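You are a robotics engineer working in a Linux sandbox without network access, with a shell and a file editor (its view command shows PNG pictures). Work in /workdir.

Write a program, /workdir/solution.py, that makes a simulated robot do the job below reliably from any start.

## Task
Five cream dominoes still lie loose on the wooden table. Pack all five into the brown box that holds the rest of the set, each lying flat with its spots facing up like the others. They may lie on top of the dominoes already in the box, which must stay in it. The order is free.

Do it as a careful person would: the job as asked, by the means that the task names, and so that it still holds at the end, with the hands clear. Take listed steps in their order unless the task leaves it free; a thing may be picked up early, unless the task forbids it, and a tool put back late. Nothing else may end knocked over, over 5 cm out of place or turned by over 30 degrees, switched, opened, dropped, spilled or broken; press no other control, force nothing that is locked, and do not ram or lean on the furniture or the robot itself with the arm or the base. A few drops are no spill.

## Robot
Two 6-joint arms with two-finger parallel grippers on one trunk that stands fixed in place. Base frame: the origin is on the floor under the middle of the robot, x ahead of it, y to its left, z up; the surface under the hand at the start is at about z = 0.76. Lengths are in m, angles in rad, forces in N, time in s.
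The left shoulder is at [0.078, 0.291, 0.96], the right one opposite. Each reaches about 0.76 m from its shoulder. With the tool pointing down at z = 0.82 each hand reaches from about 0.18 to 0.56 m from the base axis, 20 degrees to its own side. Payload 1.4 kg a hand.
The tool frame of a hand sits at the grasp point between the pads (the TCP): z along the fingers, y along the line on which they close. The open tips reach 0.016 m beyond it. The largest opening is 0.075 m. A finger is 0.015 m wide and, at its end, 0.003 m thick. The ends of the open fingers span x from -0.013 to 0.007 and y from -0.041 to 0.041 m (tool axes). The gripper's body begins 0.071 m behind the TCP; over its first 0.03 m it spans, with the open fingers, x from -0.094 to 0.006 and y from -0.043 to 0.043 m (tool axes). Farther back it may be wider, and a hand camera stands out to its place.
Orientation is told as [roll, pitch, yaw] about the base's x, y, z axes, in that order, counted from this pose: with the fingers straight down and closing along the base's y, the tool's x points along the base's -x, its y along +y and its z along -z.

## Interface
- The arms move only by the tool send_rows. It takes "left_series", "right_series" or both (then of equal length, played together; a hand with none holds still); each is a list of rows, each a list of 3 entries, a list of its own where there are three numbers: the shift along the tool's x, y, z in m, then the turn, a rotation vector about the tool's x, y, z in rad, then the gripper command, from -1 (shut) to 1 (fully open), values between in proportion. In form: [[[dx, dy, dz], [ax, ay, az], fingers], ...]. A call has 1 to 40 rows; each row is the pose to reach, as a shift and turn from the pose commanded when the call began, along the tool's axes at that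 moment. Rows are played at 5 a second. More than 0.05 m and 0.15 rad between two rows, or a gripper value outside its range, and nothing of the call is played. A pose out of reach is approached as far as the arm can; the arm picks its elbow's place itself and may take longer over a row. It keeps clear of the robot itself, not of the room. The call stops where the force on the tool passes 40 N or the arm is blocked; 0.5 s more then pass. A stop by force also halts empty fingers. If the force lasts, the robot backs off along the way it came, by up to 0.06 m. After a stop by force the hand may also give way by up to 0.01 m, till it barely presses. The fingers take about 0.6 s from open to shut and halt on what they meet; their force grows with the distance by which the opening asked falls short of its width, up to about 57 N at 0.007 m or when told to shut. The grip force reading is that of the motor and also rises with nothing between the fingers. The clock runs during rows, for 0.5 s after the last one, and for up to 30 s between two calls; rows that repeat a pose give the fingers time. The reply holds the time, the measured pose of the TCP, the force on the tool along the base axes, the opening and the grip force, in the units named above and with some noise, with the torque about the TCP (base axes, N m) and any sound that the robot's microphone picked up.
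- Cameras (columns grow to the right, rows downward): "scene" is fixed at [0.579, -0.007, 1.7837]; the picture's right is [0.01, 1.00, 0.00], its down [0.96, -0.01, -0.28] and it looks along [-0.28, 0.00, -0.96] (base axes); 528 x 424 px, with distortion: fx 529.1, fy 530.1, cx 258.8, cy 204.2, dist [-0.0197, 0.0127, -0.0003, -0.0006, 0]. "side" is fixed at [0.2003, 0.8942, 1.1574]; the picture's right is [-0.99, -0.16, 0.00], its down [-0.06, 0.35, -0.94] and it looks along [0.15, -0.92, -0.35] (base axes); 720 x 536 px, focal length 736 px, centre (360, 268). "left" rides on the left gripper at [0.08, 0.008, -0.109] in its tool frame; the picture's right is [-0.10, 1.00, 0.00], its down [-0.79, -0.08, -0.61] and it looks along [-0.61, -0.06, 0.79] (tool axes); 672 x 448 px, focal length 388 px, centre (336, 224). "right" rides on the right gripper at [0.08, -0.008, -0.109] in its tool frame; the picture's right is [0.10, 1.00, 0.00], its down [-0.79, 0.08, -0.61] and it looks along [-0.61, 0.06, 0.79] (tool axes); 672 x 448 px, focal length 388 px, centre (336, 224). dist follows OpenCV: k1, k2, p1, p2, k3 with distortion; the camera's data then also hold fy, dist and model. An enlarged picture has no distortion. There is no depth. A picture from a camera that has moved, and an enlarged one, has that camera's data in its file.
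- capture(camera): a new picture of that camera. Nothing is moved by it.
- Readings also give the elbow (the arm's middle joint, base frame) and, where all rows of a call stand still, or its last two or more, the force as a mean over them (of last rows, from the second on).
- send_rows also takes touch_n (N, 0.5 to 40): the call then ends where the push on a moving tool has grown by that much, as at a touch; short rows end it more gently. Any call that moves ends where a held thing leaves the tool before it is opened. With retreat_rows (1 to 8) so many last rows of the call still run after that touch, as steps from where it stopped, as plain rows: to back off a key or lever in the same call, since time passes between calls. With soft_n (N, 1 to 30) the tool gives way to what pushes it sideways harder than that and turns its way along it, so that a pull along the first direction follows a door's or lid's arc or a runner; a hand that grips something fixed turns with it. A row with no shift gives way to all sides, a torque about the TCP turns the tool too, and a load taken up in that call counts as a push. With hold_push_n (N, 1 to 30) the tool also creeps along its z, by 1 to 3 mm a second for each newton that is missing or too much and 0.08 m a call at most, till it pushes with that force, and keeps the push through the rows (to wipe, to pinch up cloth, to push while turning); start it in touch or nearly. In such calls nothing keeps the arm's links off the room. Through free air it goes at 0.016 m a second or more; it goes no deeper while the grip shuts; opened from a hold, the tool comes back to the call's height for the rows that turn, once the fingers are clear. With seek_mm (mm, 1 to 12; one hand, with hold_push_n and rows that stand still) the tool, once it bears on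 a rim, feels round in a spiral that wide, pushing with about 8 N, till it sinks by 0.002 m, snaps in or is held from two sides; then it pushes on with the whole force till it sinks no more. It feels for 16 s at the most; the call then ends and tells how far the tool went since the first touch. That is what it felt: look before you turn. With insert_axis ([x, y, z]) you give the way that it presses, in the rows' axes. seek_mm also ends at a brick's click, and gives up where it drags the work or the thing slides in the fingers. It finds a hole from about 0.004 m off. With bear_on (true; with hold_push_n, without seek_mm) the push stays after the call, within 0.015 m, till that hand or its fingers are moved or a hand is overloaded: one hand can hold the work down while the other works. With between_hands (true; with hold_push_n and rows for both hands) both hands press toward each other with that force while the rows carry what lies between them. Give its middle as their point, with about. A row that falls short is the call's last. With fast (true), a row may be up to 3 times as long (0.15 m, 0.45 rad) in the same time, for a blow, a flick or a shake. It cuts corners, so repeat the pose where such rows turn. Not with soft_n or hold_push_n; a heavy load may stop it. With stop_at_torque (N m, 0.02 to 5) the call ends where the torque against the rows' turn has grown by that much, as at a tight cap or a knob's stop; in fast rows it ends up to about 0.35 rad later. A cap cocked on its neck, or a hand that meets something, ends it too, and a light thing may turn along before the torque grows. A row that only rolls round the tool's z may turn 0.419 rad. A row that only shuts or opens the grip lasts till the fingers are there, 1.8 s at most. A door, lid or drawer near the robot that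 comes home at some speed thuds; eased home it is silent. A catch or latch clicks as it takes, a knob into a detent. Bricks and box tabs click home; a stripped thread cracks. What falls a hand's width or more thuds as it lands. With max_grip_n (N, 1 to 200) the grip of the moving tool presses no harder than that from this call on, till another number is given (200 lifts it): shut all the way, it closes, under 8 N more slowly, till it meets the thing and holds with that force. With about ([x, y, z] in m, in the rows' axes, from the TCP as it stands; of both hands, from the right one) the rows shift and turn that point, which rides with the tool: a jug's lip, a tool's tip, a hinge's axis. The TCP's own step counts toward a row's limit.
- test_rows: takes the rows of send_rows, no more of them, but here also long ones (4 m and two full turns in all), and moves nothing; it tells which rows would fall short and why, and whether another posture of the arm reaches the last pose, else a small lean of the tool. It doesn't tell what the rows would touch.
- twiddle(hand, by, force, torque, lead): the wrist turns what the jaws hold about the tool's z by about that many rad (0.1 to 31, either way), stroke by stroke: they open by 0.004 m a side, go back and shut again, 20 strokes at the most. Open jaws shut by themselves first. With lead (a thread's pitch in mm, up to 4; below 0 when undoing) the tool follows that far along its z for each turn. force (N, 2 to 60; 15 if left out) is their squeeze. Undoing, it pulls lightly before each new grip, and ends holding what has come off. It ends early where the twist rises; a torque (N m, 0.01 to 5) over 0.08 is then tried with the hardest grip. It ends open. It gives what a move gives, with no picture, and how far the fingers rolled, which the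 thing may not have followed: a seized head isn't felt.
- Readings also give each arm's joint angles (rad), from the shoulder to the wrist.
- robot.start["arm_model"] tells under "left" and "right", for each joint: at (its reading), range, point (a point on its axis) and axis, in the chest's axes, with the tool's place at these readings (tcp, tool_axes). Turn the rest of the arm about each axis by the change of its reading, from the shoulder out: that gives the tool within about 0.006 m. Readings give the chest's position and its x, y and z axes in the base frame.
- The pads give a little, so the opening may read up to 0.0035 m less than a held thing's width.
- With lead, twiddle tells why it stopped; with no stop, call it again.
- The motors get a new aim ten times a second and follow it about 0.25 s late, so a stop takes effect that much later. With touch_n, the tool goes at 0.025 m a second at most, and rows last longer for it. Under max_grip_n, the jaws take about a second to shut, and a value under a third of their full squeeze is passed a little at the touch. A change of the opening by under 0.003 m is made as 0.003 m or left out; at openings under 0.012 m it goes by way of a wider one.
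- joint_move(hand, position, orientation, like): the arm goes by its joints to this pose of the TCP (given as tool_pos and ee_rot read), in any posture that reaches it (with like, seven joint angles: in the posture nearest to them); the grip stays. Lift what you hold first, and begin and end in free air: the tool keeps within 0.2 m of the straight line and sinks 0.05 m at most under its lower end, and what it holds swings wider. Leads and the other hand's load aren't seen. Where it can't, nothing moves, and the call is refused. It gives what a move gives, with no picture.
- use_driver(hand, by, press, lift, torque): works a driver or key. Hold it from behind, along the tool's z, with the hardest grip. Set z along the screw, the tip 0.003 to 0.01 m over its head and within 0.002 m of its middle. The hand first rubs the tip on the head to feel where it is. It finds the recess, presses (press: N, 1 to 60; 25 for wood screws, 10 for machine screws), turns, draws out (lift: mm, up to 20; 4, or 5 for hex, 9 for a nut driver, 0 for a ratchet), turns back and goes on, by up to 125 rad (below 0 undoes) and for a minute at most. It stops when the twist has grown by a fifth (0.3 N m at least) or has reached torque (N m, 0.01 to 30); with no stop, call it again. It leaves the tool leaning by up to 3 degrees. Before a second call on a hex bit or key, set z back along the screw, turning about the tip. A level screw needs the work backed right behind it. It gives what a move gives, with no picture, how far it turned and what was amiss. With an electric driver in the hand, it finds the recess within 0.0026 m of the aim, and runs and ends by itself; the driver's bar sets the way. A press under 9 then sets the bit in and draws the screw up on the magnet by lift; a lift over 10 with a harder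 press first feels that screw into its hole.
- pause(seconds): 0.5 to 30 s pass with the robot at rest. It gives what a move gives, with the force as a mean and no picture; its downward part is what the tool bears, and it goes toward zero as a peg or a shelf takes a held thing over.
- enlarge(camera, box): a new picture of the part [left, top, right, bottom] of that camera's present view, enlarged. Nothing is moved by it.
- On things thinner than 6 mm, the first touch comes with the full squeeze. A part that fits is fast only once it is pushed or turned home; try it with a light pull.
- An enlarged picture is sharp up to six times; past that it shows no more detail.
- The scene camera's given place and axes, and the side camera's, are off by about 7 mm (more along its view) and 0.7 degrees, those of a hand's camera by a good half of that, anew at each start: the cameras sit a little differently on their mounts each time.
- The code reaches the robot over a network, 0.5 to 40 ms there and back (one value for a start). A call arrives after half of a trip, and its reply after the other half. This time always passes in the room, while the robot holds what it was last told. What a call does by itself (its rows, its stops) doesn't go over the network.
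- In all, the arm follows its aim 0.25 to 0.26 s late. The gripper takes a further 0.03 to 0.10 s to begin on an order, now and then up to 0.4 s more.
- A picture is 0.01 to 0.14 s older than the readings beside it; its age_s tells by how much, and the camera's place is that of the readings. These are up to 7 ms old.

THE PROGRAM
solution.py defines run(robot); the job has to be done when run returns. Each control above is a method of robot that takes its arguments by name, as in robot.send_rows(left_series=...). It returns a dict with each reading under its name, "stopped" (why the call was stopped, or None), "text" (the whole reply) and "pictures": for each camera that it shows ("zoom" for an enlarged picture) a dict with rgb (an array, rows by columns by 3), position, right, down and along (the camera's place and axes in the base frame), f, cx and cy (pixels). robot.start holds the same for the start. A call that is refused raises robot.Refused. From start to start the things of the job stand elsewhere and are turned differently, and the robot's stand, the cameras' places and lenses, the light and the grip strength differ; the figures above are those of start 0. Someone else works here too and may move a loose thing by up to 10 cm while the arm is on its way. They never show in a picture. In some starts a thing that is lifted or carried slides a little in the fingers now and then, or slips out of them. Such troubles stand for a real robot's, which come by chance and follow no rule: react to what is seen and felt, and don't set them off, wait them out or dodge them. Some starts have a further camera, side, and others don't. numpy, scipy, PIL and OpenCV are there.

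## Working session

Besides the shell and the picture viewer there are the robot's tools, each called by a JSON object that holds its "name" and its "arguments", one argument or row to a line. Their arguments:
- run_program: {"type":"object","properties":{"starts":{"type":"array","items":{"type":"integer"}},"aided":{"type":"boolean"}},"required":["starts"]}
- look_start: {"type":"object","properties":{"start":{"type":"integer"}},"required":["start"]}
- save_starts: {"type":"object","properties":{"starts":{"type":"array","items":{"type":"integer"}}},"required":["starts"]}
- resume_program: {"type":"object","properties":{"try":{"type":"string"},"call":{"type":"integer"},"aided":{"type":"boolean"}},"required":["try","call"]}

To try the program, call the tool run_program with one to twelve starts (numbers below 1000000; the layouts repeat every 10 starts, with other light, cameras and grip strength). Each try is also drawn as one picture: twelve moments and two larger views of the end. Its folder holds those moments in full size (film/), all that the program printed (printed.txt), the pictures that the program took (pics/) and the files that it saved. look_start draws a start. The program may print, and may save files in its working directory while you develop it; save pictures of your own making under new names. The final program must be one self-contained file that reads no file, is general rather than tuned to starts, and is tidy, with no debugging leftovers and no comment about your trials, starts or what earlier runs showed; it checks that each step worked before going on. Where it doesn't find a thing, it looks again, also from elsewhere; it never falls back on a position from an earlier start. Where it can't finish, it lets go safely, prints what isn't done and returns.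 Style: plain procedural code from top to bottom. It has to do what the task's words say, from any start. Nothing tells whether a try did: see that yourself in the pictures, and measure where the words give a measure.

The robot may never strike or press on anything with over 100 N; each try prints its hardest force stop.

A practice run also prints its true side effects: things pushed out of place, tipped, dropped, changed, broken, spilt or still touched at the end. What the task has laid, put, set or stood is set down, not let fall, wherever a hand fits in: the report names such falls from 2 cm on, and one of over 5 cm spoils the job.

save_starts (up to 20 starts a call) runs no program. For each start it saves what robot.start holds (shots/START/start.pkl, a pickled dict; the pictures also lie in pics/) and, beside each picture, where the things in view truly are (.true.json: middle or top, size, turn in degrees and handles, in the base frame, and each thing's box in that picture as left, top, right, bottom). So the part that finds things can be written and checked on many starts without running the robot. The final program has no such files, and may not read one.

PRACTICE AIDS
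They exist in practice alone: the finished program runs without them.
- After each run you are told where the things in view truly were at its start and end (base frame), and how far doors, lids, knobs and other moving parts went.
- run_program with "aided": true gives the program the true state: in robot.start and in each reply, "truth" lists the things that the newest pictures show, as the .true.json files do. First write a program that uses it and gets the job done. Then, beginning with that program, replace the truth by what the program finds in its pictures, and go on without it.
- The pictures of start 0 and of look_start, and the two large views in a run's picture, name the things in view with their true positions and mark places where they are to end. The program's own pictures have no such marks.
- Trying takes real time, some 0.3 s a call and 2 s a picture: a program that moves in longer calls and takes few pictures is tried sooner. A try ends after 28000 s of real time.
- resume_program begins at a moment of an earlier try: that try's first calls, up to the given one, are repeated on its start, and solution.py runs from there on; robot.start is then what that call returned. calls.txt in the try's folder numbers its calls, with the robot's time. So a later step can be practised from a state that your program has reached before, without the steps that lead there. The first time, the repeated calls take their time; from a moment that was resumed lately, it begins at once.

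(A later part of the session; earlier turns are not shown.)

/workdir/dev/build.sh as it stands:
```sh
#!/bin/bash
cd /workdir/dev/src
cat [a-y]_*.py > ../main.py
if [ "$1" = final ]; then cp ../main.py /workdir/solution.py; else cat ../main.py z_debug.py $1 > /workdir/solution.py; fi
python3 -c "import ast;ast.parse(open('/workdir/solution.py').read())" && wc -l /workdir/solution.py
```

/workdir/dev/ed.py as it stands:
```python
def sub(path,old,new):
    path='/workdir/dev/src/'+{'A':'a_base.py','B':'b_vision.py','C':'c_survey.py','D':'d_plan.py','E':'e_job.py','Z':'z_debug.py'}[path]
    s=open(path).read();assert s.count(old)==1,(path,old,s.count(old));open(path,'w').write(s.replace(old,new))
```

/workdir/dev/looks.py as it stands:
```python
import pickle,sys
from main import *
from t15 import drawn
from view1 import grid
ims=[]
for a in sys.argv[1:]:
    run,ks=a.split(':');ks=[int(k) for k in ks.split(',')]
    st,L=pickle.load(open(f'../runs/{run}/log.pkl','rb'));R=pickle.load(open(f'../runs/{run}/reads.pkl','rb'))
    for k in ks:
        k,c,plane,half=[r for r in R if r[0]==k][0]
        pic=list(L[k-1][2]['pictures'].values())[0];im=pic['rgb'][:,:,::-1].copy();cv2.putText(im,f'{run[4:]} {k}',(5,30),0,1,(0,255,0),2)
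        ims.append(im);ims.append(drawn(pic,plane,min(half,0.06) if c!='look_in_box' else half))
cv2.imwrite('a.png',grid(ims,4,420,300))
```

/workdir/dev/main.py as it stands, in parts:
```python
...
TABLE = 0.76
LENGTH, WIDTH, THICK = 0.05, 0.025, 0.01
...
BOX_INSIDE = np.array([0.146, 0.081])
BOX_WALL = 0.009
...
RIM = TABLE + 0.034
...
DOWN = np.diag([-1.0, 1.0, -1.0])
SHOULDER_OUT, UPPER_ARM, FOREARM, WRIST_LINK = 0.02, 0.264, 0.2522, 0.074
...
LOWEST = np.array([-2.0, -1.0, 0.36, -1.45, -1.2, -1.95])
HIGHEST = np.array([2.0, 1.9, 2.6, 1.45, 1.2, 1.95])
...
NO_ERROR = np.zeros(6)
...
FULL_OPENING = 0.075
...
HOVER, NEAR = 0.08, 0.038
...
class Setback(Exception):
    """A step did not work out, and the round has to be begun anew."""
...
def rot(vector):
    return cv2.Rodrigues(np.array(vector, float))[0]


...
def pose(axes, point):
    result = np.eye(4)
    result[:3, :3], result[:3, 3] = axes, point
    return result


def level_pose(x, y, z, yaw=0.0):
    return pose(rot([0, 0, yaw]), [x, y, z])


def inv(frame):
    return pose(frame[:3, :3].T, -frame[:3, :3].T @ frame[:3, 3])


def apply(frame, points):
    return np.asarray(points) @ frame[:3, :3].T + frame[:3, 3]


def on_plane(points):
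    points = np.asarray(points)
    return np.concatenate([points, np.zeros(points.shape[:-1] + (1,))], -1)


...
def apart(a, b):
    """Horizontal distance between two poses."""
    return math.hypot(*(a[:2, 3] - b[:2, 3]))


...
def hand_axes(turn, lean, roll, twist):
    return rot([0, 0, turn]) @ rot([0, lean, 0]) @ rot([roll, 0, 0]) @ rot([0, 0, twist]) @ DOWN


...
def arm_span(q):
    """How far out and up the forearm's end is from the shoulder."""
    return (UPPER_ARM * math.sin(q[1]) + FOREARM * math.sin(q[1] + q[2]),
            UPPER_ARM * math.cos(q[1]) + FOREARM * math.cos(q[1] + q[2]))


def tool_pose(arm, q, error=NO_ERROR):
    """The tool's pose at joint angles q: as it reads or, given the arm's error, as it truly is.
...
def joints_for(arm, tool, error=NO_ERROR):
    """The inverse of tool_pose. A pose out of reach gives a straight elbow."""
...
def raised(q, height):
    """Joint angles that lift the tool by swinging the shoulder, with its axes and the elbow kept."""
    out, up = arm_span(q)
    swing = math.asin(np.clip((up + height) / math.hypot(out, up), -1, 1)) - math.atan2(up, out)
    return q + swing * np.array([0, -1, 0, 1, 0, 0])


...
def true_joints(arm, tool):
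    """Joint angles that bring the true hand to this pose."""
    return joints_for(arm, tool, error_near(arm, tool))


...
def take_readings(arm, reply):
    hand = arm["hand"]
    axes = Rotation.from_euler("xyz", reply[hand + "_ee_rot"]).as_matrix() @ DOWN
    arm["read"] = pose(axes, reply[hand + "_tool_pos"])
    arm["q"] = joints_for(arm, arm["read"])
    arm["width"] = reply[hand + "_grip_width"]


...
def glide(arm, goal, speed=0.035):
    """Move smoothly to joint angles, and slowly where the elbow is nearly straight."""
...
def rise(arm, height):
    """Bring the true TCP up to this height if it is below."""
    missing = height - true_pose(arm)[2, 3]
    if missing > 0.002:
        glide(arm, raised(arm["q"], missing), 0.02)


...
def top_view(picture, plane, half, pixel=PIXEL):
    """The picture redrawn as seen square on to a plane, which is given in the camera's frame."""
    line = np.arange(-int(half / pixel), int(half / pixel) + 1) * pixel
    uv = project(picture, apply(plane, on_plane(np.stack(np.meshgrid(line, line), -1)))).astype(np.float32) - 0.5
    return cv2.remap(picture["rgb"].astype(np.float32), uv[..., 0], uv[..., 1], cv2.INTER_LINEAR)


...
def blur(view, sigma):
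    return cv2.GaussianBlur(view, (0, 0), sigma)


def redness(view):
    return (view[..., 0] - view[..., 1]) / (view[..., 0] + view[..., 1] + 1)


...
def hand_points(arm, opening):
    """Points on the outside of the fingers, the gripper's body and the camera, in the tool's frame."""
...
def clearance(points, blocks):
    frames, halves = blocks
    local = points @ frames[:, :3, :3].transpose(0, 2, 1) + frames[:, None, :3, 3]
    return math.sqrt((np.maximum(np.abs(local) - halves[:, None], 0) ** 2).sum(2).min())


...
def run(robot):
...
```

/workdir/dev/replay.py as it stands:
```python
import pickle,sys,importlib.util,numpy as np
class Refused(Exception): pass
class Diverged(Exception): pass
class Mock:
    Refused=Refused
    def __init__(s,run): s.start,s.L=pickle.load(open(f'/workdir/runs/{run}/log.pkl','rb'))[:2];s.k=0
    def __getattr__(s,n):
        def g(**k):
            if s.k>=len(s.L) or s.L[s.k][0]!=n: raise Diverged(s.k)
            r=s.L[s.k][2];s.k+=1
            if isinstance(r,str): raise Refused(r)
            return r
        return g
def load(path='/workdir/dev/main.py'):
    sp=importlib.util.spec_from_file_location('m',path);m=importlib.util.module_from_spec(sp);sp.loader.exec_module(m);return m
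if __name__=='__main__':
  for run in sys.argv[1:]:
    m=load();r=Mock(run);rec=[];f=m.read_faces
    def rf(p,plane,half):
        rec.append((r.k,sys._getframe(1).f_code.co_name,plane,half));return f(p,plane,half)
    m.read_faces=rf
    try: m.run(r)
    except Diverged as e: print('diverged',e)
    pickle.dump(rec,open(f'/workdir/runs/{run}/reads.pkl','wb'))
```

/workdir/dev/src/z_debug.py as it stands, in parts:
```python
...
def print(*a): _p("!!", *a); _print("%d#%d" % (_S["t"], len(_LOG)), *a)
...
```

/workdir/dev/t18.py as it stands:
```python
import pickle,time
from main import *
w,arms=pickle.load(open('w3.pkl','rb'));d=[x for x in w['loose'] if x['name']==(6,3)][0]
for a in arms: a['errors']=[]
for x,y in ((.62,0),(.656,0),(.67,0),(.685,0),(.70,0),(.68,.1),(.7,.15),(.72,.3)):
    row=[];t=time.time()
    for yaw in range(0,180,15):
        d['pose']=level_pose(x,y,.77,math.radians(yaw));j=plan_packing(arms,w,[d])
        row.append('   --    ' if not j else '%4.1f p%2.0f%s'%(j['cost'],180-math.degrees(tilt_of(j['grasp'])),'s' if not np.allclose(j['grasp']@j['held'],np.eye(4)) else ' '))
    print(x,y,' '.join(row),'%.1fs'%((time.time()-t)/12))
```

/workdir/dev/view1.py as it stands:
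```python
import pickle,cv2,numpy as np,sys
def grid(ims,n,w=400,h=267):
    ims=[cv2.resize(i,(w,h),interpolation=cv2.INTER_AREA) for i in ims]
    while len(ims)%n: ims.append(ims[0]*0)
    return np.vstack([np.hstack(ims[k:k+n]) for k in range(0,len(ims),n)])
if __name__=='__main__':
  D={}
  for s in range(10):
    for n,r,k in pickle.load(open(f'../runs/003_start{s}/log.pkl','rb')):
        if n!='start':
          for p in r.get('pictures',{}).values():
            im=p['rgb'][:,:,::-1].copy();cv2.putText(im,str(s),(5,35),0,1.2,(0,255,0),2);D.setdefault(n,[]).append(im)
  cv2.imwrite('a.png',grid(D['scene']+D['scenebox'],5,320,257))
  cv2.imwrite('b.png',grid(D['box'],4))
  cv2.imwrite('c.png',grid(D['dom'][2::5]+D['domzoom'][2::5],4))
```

```bash
cd /workdir/dev && cat > t20.py <<'E'
import pickle,re,collections
from main import *
out,arms=pickle.load(open('../runs/017_start29/map.pkl','rb'));arms={a['hand']:a for a in arms}
D=pickle.load(open('D19.pkl','rb'))
def clr(d,x0,top,y0=0.43):
    hand,op,x,y,z,yaw,pitch=d
    T=pose(rot([0,0,yaw])@rot([0,-pitch,0])@DOWN,[x,y,z])
    P=apply(T,hand_points(arms[hand],op))
    dd=np.maximum(np.c_[P[:,0]-x0,np.abs(P[:,1])-y0,P[:,2]-top],0)
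    return np.linalg.norm(dd,axis=1).min()
for x0,top in((0.16,0.86),(0.15,0.86),(0.15,0.87),(0.14,0.86)):
    c=np.array([clr(d,x0,top) for d in D if abs(d[3])<0.18])*1000
    print(x0,top,np.percentile(c,[0,5,25,50,75,95,99,100]))
c=np.array([clr(d,0.15,0.86) for d in D])*1000
for i in np.argsort(-c)[:70]:
    d=D[i];print('%.0f'%c[i],d[0],d[1],'x%.3f y%.2f z%.3f yaw%.0f pitch%.2f'%(d[2],d[3],d[4],math.degrees(d[5]),d[6]),joints_for(arms[d[0]],pose(rot([0,0,d[5]])@rot([0,-d[6],0])@DOWN,d[2:5])).round(2))
E
python3 t20.py
```

```text
0.16 0.86 [0.         0.         0.         1.77543308 3.22899632 6.62786244
 7.86549726 9.05955369]
0.15 0.86 [ 0.          0.          4.22175643  9.62997552 12.32700998 14.90737855
 16.85850181 17.82177827]
0.15 0.87 [ 0.          0.          1.16548311  7.10991606  9.81720424 12.49393646
 13.82147451 14.23107013]
0.14 0.86 [ 0.          2.24787072 12.0394596  17.76696045 21.54232839 23.42990026
 24.41874228 26.14343186]
89 left 0.04 x0.246 y0.32 z0.880 yaw5 pitch0.20 [ 0.13 -0.28  2.21  0.77 -0.01 -0.04]
85 left 0.075 x0.242 y0.32 z0.880 yaw-2 pitch0.20 [ 0.09 -0.3   2.23  0.78 -0.03 -0.12]
79 left 0.04 x0.252 y0.30 z0.860 yaw1 pitch0.20 [ 0.02 -0.22  2.26  0.66 -0.   -0.01]
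74 right 0.075 x0.248 y-0.31 z0.860 yaw-19 pitch0.20 [-0.06 -0.24  2.27  0.68 -0.05 -0.27]
71 left 0.075 x0.229 y0.30 z0.840 yaw1 pitch0.00 [-0.01 -0.05  2.23  0.73 -0.    0.03]
63 right 0.04 x0.225 y-0.30 z0.860 yaw-11 pitch0.00 [-0.05 -0.12  2.2   0.83 -0.   -0.13]
61 left 0.04 x0.226 y0.32 z0.840 yaw15 pitch0.00 [ 0.17 -0.06  2.24  0.73 -0.    0.09]
61 right 0.075 x0.225 y-0.33 z0.840 yaw-9 pitch0.00 [-0.18 -0.06  2.23  0.73 -0.    0.03]
60 right 0.075 x0.224 y-0.29 z0.860 yaw9 pitch0.00 [ 0.07 -0.12  2.2   0.83 -0.    0.08]
58 right 0.075 x0.219 y-0.26 z0.860 yaw5 pitch0.00 [ 0.22 -0.12  2.2   0.83 -0.   -0.14]
58 right 0.04 x0.247 y-0.33 z0.840 yaw-17 pitch0.20 [-0.16 -0.18  2.32  0.57 -0.03 -0.14]
58 right 0.04 x0.223 y-0.30 z0.860 yaw-18 pitch0.00 [-0.08 -0.14  2.21  0.83 -0.   -0.24]
57 right 0.04 x0.223 y-0.43 z0.880 yaw-39 pitch0.40 [-0.69 -0.38  2.3   0.58  0.    0.  ]
55 left 0.075 x0.224 y0.32 z0.816 yaw4 pitch0.00 [ 0.12  0.    2.29  0.6  -0.   -0.04]
55 left 0.075 x0.229 y0.22 z0.880 yaw-29 pitch0.20 [-0.43 -0.29  2.22  0.77 -0.01 -0.07]
50 right 0.04 x0.219 y-0.32 z0.840 yaw9 pitch0.20 [-0.14 -0.31  2.41  0.61  0.06  0.29]
48 left 0.04 x0.214 y0.31 z0.880 yaw24 pitch0.00 [ 0.15 -0.21  2.18  0.93 -0.    0.26]
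48 left 0.04 x0.215 y0.28 z0.860 yaw-22 pitch0.00 [-0.2  -0.16  2.23  0.83 -0.   -0.18]
48 left 0.04 x0.217 y0.24 z0.840 yaw-23 pitch0.00 [-0.38 -0.06  2.23  0.73 -0.   -0.02]
47 right 0.075 x0.220 y-0.30 z0.860 yaw-22 pitch0.00 [-0.1  -0.15  2.22  0.83 -0.   -0.28]
43 right 0.075 x0.210 y-0.30 z0.880 yaw14 pitch0.00 [ 0.05 -0.23  2.19  0.94 -0.    0.2 ]
43 right 0.04 x0.211 y-0.29 z0.840 yaw21 pitch0.00 [ 0.15 -0.13  2.3   0.73 -0.    0.22]
43 right 0.04 x0.206 y-0.30 z0.880 yaw17 pitch0.00 [ 0.06 -0.25  2.21  0.94 -0.    0.23]
42 left 0.075 x0.226 y0.30 z0.860 yaw30 pitch0.40 [-0.06 -0.54  2.46  0.64  0.21  0.54]
41 right 0.04 x0.215 y-0.36 z0.840 yaw-33 pitch0.00 [-0.43 -0.06  2.24  0.73 -0.   -0.15]
41 left 0.04 x0.214 y0.40 z0.880 yaw58 pitch0.60 [ 0.38 -0.69  2.49  0.6   0.35  0.55]
41 left 0.04 x0.216 y0.33 z0.840 yaw37 pitch0.00 [ 0.31 -0.1   2.28  0.73 -0.    0.34]
40 left 0.04 x0.201 y0.23 z0.880 yaw-12 pitch0.00 [-0.41 -0.2   2.17  0.93 -0.    0.2 ]
39 left 0.04 x0.200 y0.32 z0.880 yaw-10 pitch0.00 [ 0.08 -0.27  2.22  0.95 -0.   -0.26]
38 right 0.075 x0.217 y-0.30 z0.800 yaw-8 pitch0.00 [-0.02  0.03  2.36  0.51 -0.   -0.12]
38 right 0.04 x0.217 y-0.29 z0.800 yaw-7 pitch0.00 [ 0.04  0.03  2.36  0.51 -0.   -0.16]
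38 left 0.04 x0.195 y0.35 z0.860 yaw-0 pitch0.00 [ 0.26 -0.22  2.28  0.85 -0.   -0.27]
36 left 0.075 x0.210 y0.24 z0.880 yaw-26 pitch0.00 [-0.39 -0.18  2.16  0.92 -0.   -0.07]
36 right 0.075 x0.209 y-0.18 z0.860 yaw15 pitch0.40 [ 0.72 -0.43  2.41  0.56 -0.17 -0.42]
35 left 0.075 x0.229 y0.26 z0.816 yaw-17 pitch0.20 [-0.24 -0.17  2.43  0.44 -0.01 -0.05]
35 right 0.075 x0.205 y-0.27 z0.860 yaw-17 pitch0.00 [ 0.08 -0.21  2.27  0.84 -0.   -0.38]
35 left 0.075 x0.205 y0.34 z0.800 yaw5 pitch0.00 [ 0.22  0.    2.39  0.51 -0.   -0.13]
34 left 0.04 x0.210 y0.41 z0.840 yaw27 pitch0.20 [ 0.61 -0.21  2.34  0.57 -0.03 -0.13]
33 right 0.04 x0.212 y-0.34 z0.800 yaw-14 pitch0.00 [-0.24  0.03  2.36  0.51 -0.    0.  ]
33 right 0.075 x0.193 y-0.23 z0.880 yaw5 pitch0.00 [ 0.4  -0.23  2.2   0.94 -0.   -0.31]
32 left 0.04 x0.192 y0.33 z0.880 yaw-8 pitch0.00 [ 0.15 -0.3   2.24  0.96 -0.   -0.28]
31 right 0.04 x0.208 y-0.27 z0.800 yaw-12 pitch0.00 [ 0.1  -0.    2.39  0.51 -0.   -0.31]
30 left 0.075 x0.212 y0.31 z0.840 yaw31 pitch0.00 [ 0.16 -0.14  2.31  0.74 -0.    0.39]
30 left 0.04 x0.188 y0.36 z0.840 yaw2 pitch0.00 [ 0.33 -0.18  2.34  0.74 -0.   -0.3 ]
29 left 0.04 x0.193 y0.38 z0.880 yaw19 pitch0.00 [ 0.5  -0.2   2.18  0.93 -0.   -0.16]
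28 right 0.04 x0.216 y-0.41 z0.840 yaw-50 pitch0.40 [-0.6  -0.37  2.47  0.41 -0.1  -0.25]
26 right 0.04 x0.192 y-0.32 z0.840 yaw16 pitch0.00 [-0.06 -0.22  2.36  0.75 -0.    0.34]
25 left 0.075 x0.213 y0.33 z0.800 yaw22 pitch0.00 [ 0.25  0.03  2.36  0.51 -0.    0.13]
24 left 0.04 x0.195 y0.40 z0.860 yaw35 pitch0.00 [ 0.62 -0.12  2.19  0.83 -0.   -0.01]
23 left 0.04 x0.195 y0.42 z0.880 yaw60 pitch0.20 [ 0.74 -0.31  2.24  0.79  0.06  0.3 ]
23 left 0.075 x0.214 y0.27 z0.880 yaw112 pitch0.00 [ 0.05 -0.49  2.35  1.04 -0.    1.91]
22 left 0.04 x0.213 y0.35 z0.816 yaw40 pitch0.00 [ 0.38 -0.03  2.33  0.6  -0.    0.32]
22 right 0.04 x0.191 y-0.44 z0.840 yaw-47 pitch0.20 [-0.81 -0.18  2.32  0.56 -0.   -0.01]
19 right 0.04 x0.188 y-0.20 z0.860 yaw28 pitch0.00 [ 0.64 -0.12  2.2   0.83 -0.   -0.16]
19 left 0.04 x0.184 y0.44 z0.840 yaw57 pitch0.20 [ 0.87 -0.18  2.32  0.56  0.03  0.13]
18 right 0.04 x0.210 y-0.15 z0.816 yaw95 pitch0.00 [ 0.93  0.13  2.16  0.61 -0.    0.73]
18 right 0.075 x0.202 y-0.39 z0.816 yaw-31 pitch0.00 [-0.54  0.01  2.29  0.6  -0.    0.  ]
18 right 0.075 x0.227 y-0.21 z0.816 yaw95 pitch0.00 [ 0.69  0.01  2.29  0.6  -0.    0.96]
17 right 0.04 x0.212 y-0.13 z0.816 yaw97 pitch0.00 [ 0.97  0.19  2.09  0.63 -0.    0.72]
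17 left 0.075 x0.193 y0.35 z0.778 yaw3 pitch0.00 [ 0.27  0.06  2.46  0.38 -0.   -0.21]
17 right 0.04 x0.214 y0.02 z0.816 yaw99 pitch0.00 [ 1.19  0.62  1.44  0.84 -0.    0.53]
17 left 0.04 x0.194 y0.14 z0.860 yaw-46 pitch0.40 [-0.87 -0.37  2.38  0.49  0.03  0.06]
17 left 0.04 x0.205 y0.42 z0.816 yaw75 pitch0.00 [ 0.79  0.05  2.24  0.6  -0.    0.52]
17 left 0.04 x0.205 y0.39 z0.816 yaw-75 pitch0.00 [ 0.32 -0.18  2.46  0.62 -0.   -1.64]
17 left 0.04 x0.205 y0.42 z0.816 yaw83 pitch0.00 [ 0.83  0.06  2.24  0.6  -0.    0.62]
17 right 0.04 x0.212 y0.06 z0.816 yaw98 pitch0.00 [ 1.22  0.72  1.26  0.92 -0.    0.49]
17 right 0.075 x0.232 y0.03 z0.816 yaw100 pitch0.00 [ 1.15  0.65  1.4   0.86 -0.    0.59]
16 right 0.04 x0.203 y-0.17 z0.816 yaw63 pitch0.00 [ 0.81  0.1   2.19  0.61 -0.    0.28]
16 right 0.075 x0.223 y-0.38 z0.816 yaw-92 pitch0.00 [-0.66 -0.02  2.31  0.6  -0.   -0.95]
16 right 0.04 x0.204 y-0.31 z0.778 yaw-3 pitch0.00 [-0.06  0.08  2.44  0.38 -0.    0.01]
```

```bash
cd /workdir && python3 - <<'E'
import pickle,re,glob
s,L=pickle.load(open('/workdir/runs/015_start29/log.pkl','rb'))
for i in list(range(205,222))+list(range(235,250)):
    n,k,r=L[i]
    if n=='send_rows':
        h='left'
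        print(i+1,len(k['left_series']),[round(x*1000,1) for x in k['left_series'][-1][0]],r[h+'_tool_pos'],r[h+'_joint angles'],r['left_ft_force'])
# max elbow across all runs
best=[]
for f in glob.glob('/workdir/runs/01[45]*/log.pkl'):
    s,L=pickle.load(open(f,'rb'))[:2]
    m=max((r[h+'_joint angles'][3],h,i) for i,(n,k,r) in enumerate(L) if isinstance(r,dict) and n=='send_rows' for h in('left','right'))
    print(f,m)
E
```

```text
206 17 [229.6, -145.1, 147.3] [0.204, 0.2549, 0.8639] [0.208, -0.386, 0.0, 2.585, 0.902, 1.731, 1.248] [3.6, 1.1, 0.3]
208 10 [-5.8, -24.4, 50.8] [0.2324, 0.2562, 0.8163] [0.194, -0.103, 0.0, 2.606, 0.623, 1.759, 1.258] [0.3, 1.0, 1.9]
209 2 [0.4, -9.9, -8.7] [0.2388, 0.2515, 0.8224] [0.195, -0.141, 0.0, 2.608, 0.613, 1.742, 1.262] [2.5, -1.0, -0.4]
210 2 [-1.3, 4.1, 4.0] [0.2366, 0.253, 0.8195] [0.195, -0.127, 0.0, 2.609, 0.613, 1.749, 1.262] [-0.8, 0.5, 1.3]
211 2 [-1.3, -1.1, -1.1] [0.2376, 0.2533, 0.8196] [0.197, -0.129, 0.0, 2.609, 0.609, 1.754, 1.264] [2.6, 0.6, 0.1]
212 2 [-0.1, -0.2, -0.2] [0.2377, 0.2534, 0.8195] [0.197, -0.129, 0.0, 2.609, 0.609, 1.754, 1.262] [1.3, 0.5, -0.6]
213 2 [-0.3, -0.3, -0.2] [0.2377, 0.2534, 0.8195] [0.197, -0.129, 0.0, 2.609, 0.609, 1.754, 1.262] [0.7, 0.8, -0.6]
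215 4 [1.6, 0.6, 1.6] [0.2389, 0.2533, 0.8195] [0.199, -0.127, 0.0, 2.608, 0.606, 1.758, 1.265] [1.0, 2.1, 1.5]
216 2 [0.2, 0.5, 0.5] [0.2383, 0.2527, 0.819] [0.204, -0.122, 0.0, 2.608, 0.606, 1.759, 1.269] [-0.6, 1.4, 2.0]
217 2 [1.8, -0.4, -0.5] [0.2377, 0.2521, 0.8185] [0.206, -0.12, 0.0, 2.608, 0.606, 1.758, 1.271] [-1.5, 2.0, 1.7]
218 2 [-0.6, -1.3, -1.3] [0.2378, 0.2519, 0.8186] [0.202, -0.12, 0.0, 2.608, 0.606, 1.752, 1.271] [0.5, -0.5, 0.7]
219 2 [-1.4, -0.2, -0.1] [0.2382, 0.2523, 0.8187] [0.206, -0.12, 0.0, 2.608, 0.604, 1.758, 1.271] [1.9, 0.4, 0.2]
220 2 [1.1, -0.5, -0.6] [0.2381, 0.2517, 0.8187] [0.202, -0.12, 0.0, 2.608, 0.604, 1.751, 1.269] [-1.4, 0.5, 0.1]
222 4 [-1.3, 0.1, -0.1] [0.2383, 0.2522, 0.8196] [0.204, -0.124, 0.0, 2.606, 0.609, 1.758, 1.278] [-0.1, 1.1, -1.7]
236 8 [4.7, -16.2, 36.2] [0.2527, 0.2479, 0.782] [0.208, 0.086, 0.0, 2.613, 0.401, 1.754, 1.279] [1.4, 0.8, 0.5]
237 2 [0.2, 2.8, 2.4] [0.2503, 0.2477, 0.7798] [0.213, 0.098, 0.0, 2.613, 0.403, 1.758, 1.283] [-1.5, 1.0, 1.6]
238 2 [0.0, 0.0, 0.0] [0.2503, 0.2477, 0.7798] [0.213, 0.098, 0.0, 2.613, 0.403, 1.758, 1.283] [-1.4, 1.3, 0.6]
239 2 [0.0, 0.0, 0.0] [0.2503, 0.2477, 0.7798] [0.213, 0.098, 0.0, 2.613, 0.403, 1.758, 1.283] [-1.3, 1.2, 0.7]
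240 2 [0.0, 0.0, 0.0] [0.2503, 0.2477, 0.7798] [0.213, 0.098, 0.0, 2.613, 0.403, 1.758, 1.283] [-0.7, 1.5, 1.7]
241 2 [0.0, 0.0, 0.0] [0.2503, 0.2477, 0.7798] [0.213, 0.098, 0.0, 2.613, 0.403, 1.758, 1.283] [-1.4, 1.5, 0.7]
243 4 [1.1, -0.2, 0.0] [0.2498, 0.2478, 0.7798] [0.213, 0.098, 0.0, 2.613, 0.407, 1.758, 1.288] [0.6, 0.9, 1.5]
244 2 [-0.3, 0.3, 0.3] [0.2498, 0.2477, 0.7797] [0.218, 0.098, 0.0, 2.613, 0.407, 1.763, 1.29] [-0.7, 1.3, 1.1]
245 2 [0.1, 0.2, 0.2] [0.2498, 0.2476, 0.7797] [0.218, 0.098, 0.0, 2.613, 0.407, 1.763, 1.29] [0.2, 0.1, 0.8]
246 2 [0.1, 0.2, 0.2] [0.2495, 0.248, 0.7796] [0.218, 0.098, 0.0, 2.613, 0.407, 1.763, 1.29] [0.5, 1.1, 0.5]
247 2 [0.2, 0.4, 0.3] [0.2504, 0.2478, 0.7795] [0.218, 0.099, 0.0, 2.613, 0.403, 1.763, 1.29] [-0.2, 1.1, 2.1]
248 2 [0.8, -0.2, -0.2] [0.2492, 0.248, 0.7784] [0.216, 0.103, 0.0, 2.615, 0.403, 1.761, 1.29] [-1.2, -0.1, 0.6]
250 4 [-2.4, -5.0, -4.5] [0.2526, 0.2469, 0.7813] [0.22, 0.091, 0.0, 2.609, 0.403, 1.761, 1.29] [3.2, 0.4, -2.3]
/workdir/runs/014_start3/log.pkl (1.766, 'left', 4)
/workdir/runs/015_start26/log.pkl (2.599, 'left', 180)
/workdir/runs/015_start23/log.pkl (2.351, 'left', 30)
/workdir/runs/014_start14/log.pkl (1.763, 'right', 57)
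/workdir/runs/015_start27/log.pkl (2.218, 'right', 33)
/workdir/runs/015_start25/log.pkl (2.197, 'left', 76)
/workdir/runs/015_start21/log.pkl (2.525, 'right', 69)
/workdir/runs/014_start13/log.pkl (1.765, 'right', 12)
/workdir/runs/015_start28/log.pkl (2.278, 'left', 36)
/workdir/runs/015_start20/log.pkl (2.478, 'right', 37)
/workdir/runs/015_start22/log.pkl (2.382, 'left', 157)
/workdir/runs/015_start29/log.pkl (2.627, 'left', 340)
/workdir/runs/015_start24/log.pkl (2.087, 'left', 67)
```

```bash
cd /workdir/dev && cat > t21.py <<'E'
from replay import *
np.set_printoptions(precision=3,suppress=True,linewidth=200)
m=load();r=Mock('015_start29');f=m.send
def send(arm,aims):
    f(arm,aims)
    if 205<r.k<216 or 235<r.k<243: print(r.k,arm['aim'],arm['q'],m.tool_pose(arm,arm['aim'])[:3,3],arm['read'][:3,3], r.L[r.k-1][2]['text'].split('\n')[-2:][0][:80])
    if r.k>250: raise Diverged
m.send=send
try: m.run(r)
except Diverged as e: print('end',r.k)
E
python3 t21.py
```

```text
Setback: the domino has gone
Setback: the hand does not get to where it should
206 [-0.322 -0.425  2.414  0.867  0.184  1.349] [-0.207 -0.386  2.346  0.9    0.161  1.246] [0.192 0.243 0.853] [0.204 0.255 0.864] chest position: [0.0, -0.0001, 0.9601]
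208 [-0.288 -0.104  2.431  0.558  0.206  1.344] [-0.193 -0.101  2.365  0.622  0.189  1.259] [0.221 0.244 0.804] [0.232 0.256 0.816] chest position: [0.0, -0.0001, 0.9601]
209 [-0.288 -0.155  2.431  0.551  0.181  1.344] [-0.194 -0.142  2.368  0.611  0.171  1.261] [0.229 0.237 0.812] [0.239 0.252 0.822] chest position: [0.0, -0.0001, 0.9601]
210 [-0.288 -0.132  2.431  0.551  0.197  1.344] [-0.196 -0.126  2.369  0.611  0.179  1.262] [0.226 0.241 0.808] [0.237 0.253 0.82 ] chest position: [0.0, -0.0001, 0.9601]
211 [-0.288 -0.141  2.431  0.551  0.202  1.344] [-0.197 -0.128  2.37   0.606  0.183  1.262] [0.228 0.241 0.81 ] [0.238 0.253 0.82 ] chest position: [0.0, -0.0001, 0.9601]
212 [-0.288 -0.142  2.431  0.551  0.202  1.344] [-0.196 -0.127  2.37   0.606  0.183  1.262] [0.228 0.241 0.81 ] [0.238 0.253 0.82 ] chest position: [0.0, -0.0001, 0.9601]
213 [-0.288 -0.144  2.431  0.551  0.203  1.344] [-0.196 -0.127  2.37   0.606  0.183  1.262] [0.228 0.241 0.81 ] [0.238 0.253 0.82 ] chest position: [0.0, -0.0001, 0.9601]
215 [-0.296 -0.127  2.427  0.552  0.205  1.353] [-0.198 -0.126  2.369  0.603  0.186  1.265] [0.227 0.24  0.808] [0.239 0.253 0.82 ] chest position: [0.0, -0.0001, 0.9601]
236 [-0.297  0.095  2.426  0.334  0.195  1.356] [-0.207  0.085  2.374  0.4    0.183  1.277] [0.242 0.234 0.772] [0.253 0.248 0.782] chest position: [0.0, -0.0001, 0.9601]
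237 [-0.297  0.109  2.426  0.334  0.2    1.356] [-0.214  0.1    2.371  0.404  0.187  1.285] [0.24  0.235 0.77 ] [0.25  0.248 0.78 ] chest position: [0.0, -0.0001, 0.9601]
238 [-0.297  0.109  2.426  0.334  0.2    1.356] [-0.214  0.1    2.371  0.404  0.187  1.285] [0.24  0.235 0.77 ] [0.25  0.248 0.78 ] chest position: [0.0, -0.0001, 0.9601]
239 [-0.297  0.109  2.426  0.334  0.2    1.356] [-0.214  0.1    2.371  0.404  0.187  1.285] [0.24  0.235 0.77 ] [0.25  0.248 0.78 ] chest position: [0.0, -0.0001, 0.9601]
240 [-0.297  0.109  2.426  0.334  0.2    1.356] [-0.214  0.1    2.371  0.404  0.187  1.285] [0.24  0.235 0.77 ] [0.25  0.248 0.78 ] chest position: [0.0, -0.0001, 0.9601]
241 [-0.297  0.109  2.426  0.334  0.2    1.356] [-0.214  0.1    2.371  0.404  0.187  1.285] [0.24  0.235 0.77 ] [0.25  0.248 0.78 ] chest position: [0.0, -0.0001, 0.9601]
end 251
```

```bash
cd /workdir && python3 - <<'E'
import pickle,re,glob
for f in sorted(glob.glob('/workdir/runs/01[0-5]*/log.pkl')):
    if 'start29' in f: continue
    s,L=pickle.load(open(f,'rb'))[:2]
    for i,(n,k,r) in enumerate(L):
        if isinstance(r,dict) and n=='send_rows' and 'out of reach' in r['text']:
            h='left' if 'left_series' in k else 'right'
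            print(f[14:26],i+1,len(k[h+'_series']),r[h+'_tool_pos'],r[h+'_joint angles'],[l[55:] for l in r['text'].split('\n') if 'out of reach' in l], [x for x in r if 'reach' in x])
        if isinstance(r,str): print(f,i,n,r)
E
grep -n "gone\|Setback" runs/015_start21/trace.txt | cut -c1-200 | head -20
```

```text
013_start0/l 12 27 [0.4955, 0.4151, 0.9066] [-0.26, 1.028, 0.0, 0.579, 1.527, 1.574, 0.033] ['n: row 8 (row 8: joint 4 at its end (1 is at the shoulder); short by 0.006 m and 0.017 rad)'] ['left hand out of reach, approached as far as the arm can']
66:[251.2 #164] look_at (6, 3) gone (595 -25 770.0 y-18 t0.0) tool-in-dom [-8.  -2.5 31. ] err [ -4.2 -10.3  -5.3] [ 1.4 -1.5 -4.5] bend 0.60
67:[251.2 #164] !! Setback: the domino has gone
79:[287.9 #187] look_at (6, 3) gone (527 36 770.0 y-27 t0.0) tool-in-dom [-4.8  0.6 -7.9] err [-5.2 -0.3 -0.7] [-0.4 -2.1 -1.6] bend 0.74
80:[287.9 #187] !! Setback: the domino has gone
88:[315.1 #203] look_at (6, 3) gone (527 36 770.0 y-27 t0.0) tool-in-dom [ 3.2  0.7 30.5] err [-5.3 -3.2 -0.9] [-0.6 -1.9 -1.6] bend 1.03
89:[315.1 #203] !! Setback: the domino has gone
96:[341.0 #220] look_at (6, 3) gone (527 36 770.0 y-27 t0.0) tool-in-dom [-4.3 -0.3 -8.7] err [-4.9  0.2 -0.7] [-0.4 -2.  -1.5] bend 0.74
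97:[341.0 #220] !! Setback: the domino has gone
100:[358.6 #229] look_at (6, 3) gone (527 36 770.0 y-27 t0.0) tool-in-dom [-75.8  19.   69.6] err [-4.1 -5.6  1.1] [-0.6 -1.4 -1.4] bend 1.55
103:[366.4 #234] look_at (6, 3) gone (527 36 770.0 y-27 t0.0) tool-in-dom [-69.3  18.1  74.3] err [-4.1 -5.6  1.1] [-0.6 -1.4 -1.4] bend 1.54
105:[369.8 #236] look_at (6, 3) gone (527 36 770.0 y-27 t0.0) tool-in-dom [-12.9   0.9  28.6] err [-4.6 -1.7 -1.4] [-0.7 -1.9 -1.2] bend 1.27
106:[369.8 #236] !! Setback: the domino has gone
114:[396.7 #252] look_at (6, 3) gone (527 36 770.0 y-27 t0.0) tool-in-dom [ 4.5  0.6 30.1] err [-5.2 -3.2 -0.3] [-0.4 -2.  -1.5] bend 1.03
115:[396.7 #252] !! Setback: the domino has gone
118:[413.7 #261] look_at (6, 3) gone (527 36 770.0 y-27 t0.0) tool-in-dom [-73.7   2.2  70.2] err [-4.1 -5.6  1.1] [-0.6 -1.4 -1.4] bend 1.71
121:[422.1 #266] look_at (6, 3) gone (527 36 770.0 y-27 t0.0) tool-in-dom [-70.9   0.1  70.6] err [-4.1 -5.6  1.1] [-0.6 -1.4 -1.4] bend 1.69
123:[425.8 #268] look_at (6, 3) gone (527 36 770.0 y-27 t0.0) tool-in-dom [ 4.3 -0.1 29.8] err [-5.6 -3.3 -0.8] [-0.6 -1.7 -1.4] bend 1.33
124:[425.8 #268] !! Setback: the domino has gone
131:[452.2 #285] look_at (6, 3) gone (527 36 770.0 y-27 t0.0) tool-in-dom [-5.3  0.5 -7.8] err [-5.   0.3 -0.9] [-0.5 -2.1 -1.5] bend 0.73
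132:[452.2 #285] !! Setback: the domino has gone
```

```bash
cd /workdir/dev && cp -r src src_v2 && cat > e1.py <<'E'
from ed import sub
sub('A','''def tool_pose(arm, q, error=NO_ERROR):''','''def arm_angles(out, up):
    """The inverse of arm_span. A point out of reach gives a straight elbow."""
    bend = math.acos(np.clip((out ** 2 + up ** 2 - UPPER_ARM ** 2 - FOREARM ** 2) / (2 * UPPER_ARM * FOREARM), -1, 1))
    return math.atan2(out, up) - math.atan2(FOREARM * math.sin(bend), UPPER_ARM + FOREARM * math.cos(bend)), bend


def tool_pose(arm, q, error=NO_ERROR):''')
sub('A','''    """The inverse of tool_pose. A pose out of reach gives a straight elbow."""''','''    """The inverse of tool_pose."""''')
sub('A','''    out = math.hypot(wrist[0], wrist[1]) - SHOULDER_OUT + WRIST_LINK * math.sin(lean)
    up = wrist[2] + WRIST_LINK * math.cos(lean)
    bend = math.acos(np.clip((out ** 2 + up ** 2 - UPPER_ARM ** 2 - FOREARM ** 2) / (2 * UPPER_ARM * FOREARM), -1, 1))
    shoulder = math.atan2(out, up) - math.atan2(FOREARM * math.sin(bend), UPPER_ARM + FOREARM * math.cos(bend))
''','''    shoulder, bend = arm_angles(math.hypot(wrist[0], wrist[1]) - SHOULDER_OUT + WRIST_LINK * math.sin(lean),
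                                wrist[2] + WRIST_LINK * math.cos(lean))
''')
sub('A','''    """Joint angles that lift the tool by swinging the shoulder, with its axes and the elbow kept."""
    out, up = arm_span(q)
    swing = math.asin(np.clip((up + height) / math.hypot(out, up), -1, 1)) - math.atan2(up, out)
    return q + swing * np.array([0, -1, 0, 1, 0, 0])
''','''    """Joint angles that lift the tool, its axes kept: by swinging the shoulder or, for a folded arm, straight up."""
    out, up = arm_span(q)
    swung = math.sqrt(max(out ** 2 + up ** 2 - (up + height) ** 2, 0))
    shoulder, bend = arm_angles(out + (swung - out) * min(max(2.5 * (2.1 - q[2]), 0), 1), up + height)
    return np.array([q[0], shoulder, bend, q[1] + q[2] + q[3] - shoulder - bend, q[4], q[5]])
''')
sub('A','''    """A step did not work out, and the round has to be begun anew."""
''','''    """A step did not work out, and the round has to be begun anew."""


class FellShort(Setback):
    """The arm could not take a pose that it was sent to."""
''')
sub('A','''    arm["aim"] = arm["q"] if reply["stopped"] else aims[-1]
    if reply["stopped"]:
        raise Setback(f"the {arm['hand']} arm stopped: {reply['stopped']}")
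''','''    arm["aim"] = arm["q"]
    if reply["stopped"]:
        raise Setback(f"the {arm['hand']} arm stopped: {reply['stopped']}")
    if "out of reach" in reply["text"]:
        raise FellShort(f"the {arm['hand']} arm fell short")
    arm["aim"] = aims[-1]
''')
sub('A','''    rise(arm, RIM + HOVER)
    rest = pose(hand_axes(1.2 * arm["side"], 0, 0, 0), arm["base"] + [0.08, 0.21 * arm["side"], 0.04])
    arm["opening"] = FULL_OPENING
    glide(arm, joints_for(arm, rest), 0.045)
    try:
        take_readings(arm, arm["robot"].joint_move(
            hand=arm["hand"], position=rest[:3, 3].tolist(), orientation=[0, 0, 1.2 * arm["side"]]))
        arm["aim"] = joints_for(arm, rest)
    except arm["robot"].Refused:
        pass
    arm["parked"] = True
''','''    robot, hand, turn = arm["robot"], arm["hand"], 1.2 * arm["side"]
    rest = pose(hand_axes(turn, 0, 0, 0), arm["base"] + [0.08, 0.21 * arm["side"], 0.04])
    with contextlib.suppress(FellShort):
        rise(arm, RIM + HOVER)
        arm["opening"] = FULL_OPENING
        glide(arm, joints_for(arm, rest), 0.045)
    with contextlib.suppress(robot.Refused):
        take_readings(arm, robot.joint_move(hand=hand, position=rest[:3, 3].tolist(), orientation=[0, 0, turn],
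                                            like=robot.start[hand + "_joint angles"]))
        arm["aim"] = joints_for(arm, rest)
    arm["parked"] = True
''')
sub('A','import itertools\n','import contextlib\nimport itertools\n')
sub('A','''NO_ERROR = np.zeros(6)
''','''NO_ERROR = np.zeros(6)
PLATFORM = np.array([0.17, 0.44, 0.87])
''')
# planning
sub('D','''    blocks = [(level_pose(0, 0, 0.8), [0.17, 0.44, 0.07])]
    outside, height = BOX_INSIDE + BOX_WALL, (RIM - TABLE) / 2
''','''    blocks, outside, height = [], BOX_INSIDE + BOX_WALL, (RIM - TABLE) / 2
''')
sub('D','''def hover_pose(arm, tool):
    """A tool pose above this one, from which the camera has the place well in view."""
    hover = tool_pose(arm, raised(joints_for(arm, tool), HOVER))
    back = np.r_[tool[:2, 0], 0]
    hover[:3, 3] += back * max((inv(hover) @ tool)[0, 3] + 0.01, 0) / (back @ back)
    return hover
''','''def room_to_robot(arm, q, points):
    """How far these points of the hand keep from the robot's platform, and the camera from the shoulder."""
    read = tool_pose(arm, q)
    return min(np.linalg.norm(np.maximum(np.abs(apply(read, points)) - PLATFORM, 0), axis=1).min(),
               apart(read @ arm["mount"], level_pose(*arm["base"])) - 0.1)


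def off_the_robot(arm, tool):
    """This pose, shifted ahead as far as the open hand needs to be well clear of the robot."""
    tool = tool.copy()
    while tool[0, 3] < 0.35 and room_to_robot(arm, true_joints(arm, tool), hand_points(arm, FULL_OPENING)) < 0.01:
        tool[0, 3] += 0.01
    return tool


def hover_pose(arm, tool):
    """A tool pose above this one, from which the camera has the place well in view."""
    hover = tool_pose(arm, raised(joints_for(arm, tool), HOVER))
    back = np.r_[tool[:2, 0], 0]
    hover[:3, 3] += back * max((inv(hover) @ tool)[0, 3] + 0.01, 0) / (back @ back)
    return hover
''')
sub('D','''    hover = hover_pose(arm, tool)
    q, camera = true_joints(arm, hover), (hover @ arm["mount"])[:2, 3]
    if (q < LOWEST).any() or (q > HIGHEST).any():
        return math.inf
    return cost if math.hypot(*camera - arm["base"][:2]) > 0.11 else math.inf
''','''    q = true_joints(arm, hover_pose(arm, tool))
    return math.inf if (q < LOWEST).any() or (q > HIGHEST).any() else cost
''')
sub('D','''    q = joints_for(arm, tool)
    swept = np.vstack([apply(tool_pose(arm, raised(q, height)), points) for height in (0, 0.012, 0.03)])
    room = clearance(swept, blocks)
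''','''    q, aim = joints_for(arm, tool), true_joints(arm, tool)
    swept = np.vstack([apply(tool_pose(arm, raised(q, height)), points) for height in (0, 0.012, 0.03)])
    room = min(clearance(swept, blocks), *(room_to_robot(arm, raised(aim, height), points) for height in (0, NEAR)))
''')
sub('D','''        for shift, skew in itertools.product(shifts, skews):
''','''        for shift, skew in itertools.product(shifts, skews):
            if shift and abs(skew) > 0.3:
                continue
''')
sub('E','''        glide(arm, joints_for(arm, view))
''','''        glide(arm, joints_for(arm, off_the_robot(arm, view)))
''')
sub('E','''        goal = true_joints(arm, hover_pose(arm, tool))
''','''        goal = true_joints(arm, off_the_robot(arm, hover_pose(arm, tool)))
''')
E
python3 e1.py && ./build.sh && python3 t18.py
```

```text
1274 /workdir/solution.py
0.62 0  7.2 p40   5.7 p40   5.5 p40   7.3 p40s  6.9 p45   8.6 p45s  9.1 p45   6.3 p40   5.8 p45   5.0 p40   4.6 p40   6.4 p40s 0.1s
0.656 0  8.0 p50s  8.7 p45  10.7 p45s 10.0 p45   9.9 p45  10.7 p45  11.6 p50s  9.8 p50s  8.1 p50s  6.3 p50   6.1 p50   6.2 p50  0.1s
0.67 0  8.4 p50s 10.1 p50s 12.5 p50s 10.5 p50  11.4 p50  11.8 p50     --     10.7 p50s  9.0 p50s  7.3 p50   6.4 p50   6.7 p50  0.1s
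0.685 0  9.6 p50s 13.3 p50s 16.5 p50s 13.5 p50  14.4 p50s 15.8 p50     --        --     11.3 p50s  9.3 p50s  7.6 p50   8.1 p50  0.1s
0.7 0    --        --        --        --        --        --        --        --        --        --        --        --     0.1s
0.68 0.1  5.6 p45   6.6 p50   8.3 p50s 10.0 p50s  9.0 p45   8.9 p45   9.1 p45   9.6 p45s  8.2 p45s  6.4 p50   5.4 p45   5.3 p45  0.1s
0.7 0.15  5.7 p45   6.5 p50   8.2 p50s  9.9 p50s  9.5 p45   8.9 p45   9.2 p45  10.0 p50s  8.4 p50s  7.0 p50   6.0 p45   5.4 p45  0.1s
0.72 0.3  5.4 p45   6.1 p45   7.0 p50   8.4 p50s 10.0 p50s  9.7 p45   9.0 p45   9.7 p45  10.0 p50s  8.4 p50s  7.0 p50   6.1 p45  0.1s
```

```bash
cd /workdir/dev && cat > t22.py <<'E'
import pickle,glob,re
from main import *
rows=[]
for run in sorted(glob.glob('../runs/015_start*')):
    st,L=pickle.load(open(f'{run}/log.pkl','rb'));R=pickle.load(open(f'{run}/reads.pkl','rb'))
    res={int(m.group(1)):m.group(2) for m in re.finditer(r'#(\d+)\] look_at (?:\(\d, \d\)|None) (\w+)',open(f'{run}/trace.txt').read())}
    for k,c,plane,half in R:
        if c!='look_at': continue
        pic=list(L[k-1][2]['pictures'].values())[0]
        pts=apply(plane,on_plane(np.array(list(itertools.product(np.linspace(-.023,.023,24),np.linspace(-.011,.011,12))))))
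        v=top_view(pic,plane,LENGTH/2,0.001)[14:-14]
        v=blur(v,1.0)
        f=[((redness(v)<0.07)&(v.mean(2)>t)).mean() for t in (60,90,120)]
        rows.append((res.get(k),run[-2:],k,f))
for kind in ('there','moved','gone','in'):
    x=[r for r in rows if r[0]==kind]
    print(kind,len(x),np.percentile([r[3] for r in x],[0,5,50,100],axis=0).T.round(2) if x else '')
for r in rows:
    if r[0] in('gone','in'): print(r[0],r[1],r[2],np.round(r[3],2),end=' | ')
E
python3 t22.py
```

```text
there 263 [[0.   0.72 0.92 1.  ]
 [0.   0.65 0.86 1.  ]
 [0.   0.5  0.78 1.  ]]
moved 0 
gone 36 [[0.   0.   0.31 0.92]
 [0.   0.   0.3  0.72]
 [0.   0.   0.23 0.62]]
in 19 [[0.56 0.58 0.89 1.  ]
 [0.56 0.58 0.88 1.  ]
 [0.55 0.57 0.88 1.  ]]
gone 21 164 [0. 0. 0.] | gone 21 187 [0.6  0.58 0.56] | in 21 196 [0.7  0.7  0.69] | in 21 201 [0.67 0.67 0.65] | gone 21 203 [0.68 0.66 0.62] | gone 21 220 [0.58 0.57 0.54] | gone 21 229 [0.3 0.3 0.3] | gone 21 234 [0.34 0.34 0.34] | gone 21 236 [0.38 0.37 0.36] | in 21 245 [0.71 0.7  0.69] | in 21 250 [0.61 0.6  0.58] | gone 21 252 [0.66 0.64 0.59] | gone 21 261 [0.15 0.15 0.15] | gone 21 266 [0.15 0.15 0.15] | gone 21 268 [0.32 0.32 0.32] | gone 21 285 [0.61 0.6  0.55] | in 21 294 [0.56 0.56 0.55] | gone 21 299 [0.52 0.52 0.51] | gone 21 302 [0.6  0.58 0.55] | gone 21 311 [0.32 0.32 0.31] | gone 21 316 [0.33 0.33 0.33] | gone 21 318 [0.42 0.41 0.4 ] | gone 21 327 [0. 0. 0.] | gone 21 332 [0. 0. 0.] | gone 21 334 [0. 0. 0.] | in 21 343 [0.67 0.66 0.65] | in 21 348 [0.59 0.58 0.57] | gone 21 350 [0.65 0.64 0.59] | gone 21 359 [0.15 0.15 0.15] | gone 21 364 [0.16 0.16 0.16] | gone 21 367 [0.3 0.3 0.3] | gone 21 381 [0.62 0.61 0.59] | in 23 157 [0.88 0.88 0.88] | in 23 162 [0.89 0.89 0.89] | in 23 166 [0.87 0.87 0.86] | in 23 169 [0.91 0.91 0.89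] | in 24 167 [1. 1. 1.] | in 24 172 [1. 1. 1.] | in 24 175 [1. 1. 1.] | in 24 178 [1. 1. 1.] | gone 25 35 [0. 0. 0.] | gone 26 97 [0. 0. 0.] | in 26 108 [0.89 0.88 0.84] | in 26 148 [1.   1.   0.99] | in 26 154 [1.   1.   0.99] | gone 27 35 [0. 0. 0.] | in 28 115 [1. 1. 1.] | gone 29 32 [0. 0. 0.] | gone 29 270 [0.92 0.72 0.6 ] | gone 29 535 [0.37 0.37 0.1 ] | gone 29 538 [0.04 0.   0.  ] | gone 29 540 [0.15 0.   0.  ] | gone 29 542 [0.16 0.01 0.  ] | gone 29 544 [0.28 0.19 0.  ] | gone 29 546 [0.31 0.21 0.  ] | 
```

```bash
cd /workdir/dev && python3 looks.py 015_start21:187,196,203,229,236,327
```

```text
(no output)
```

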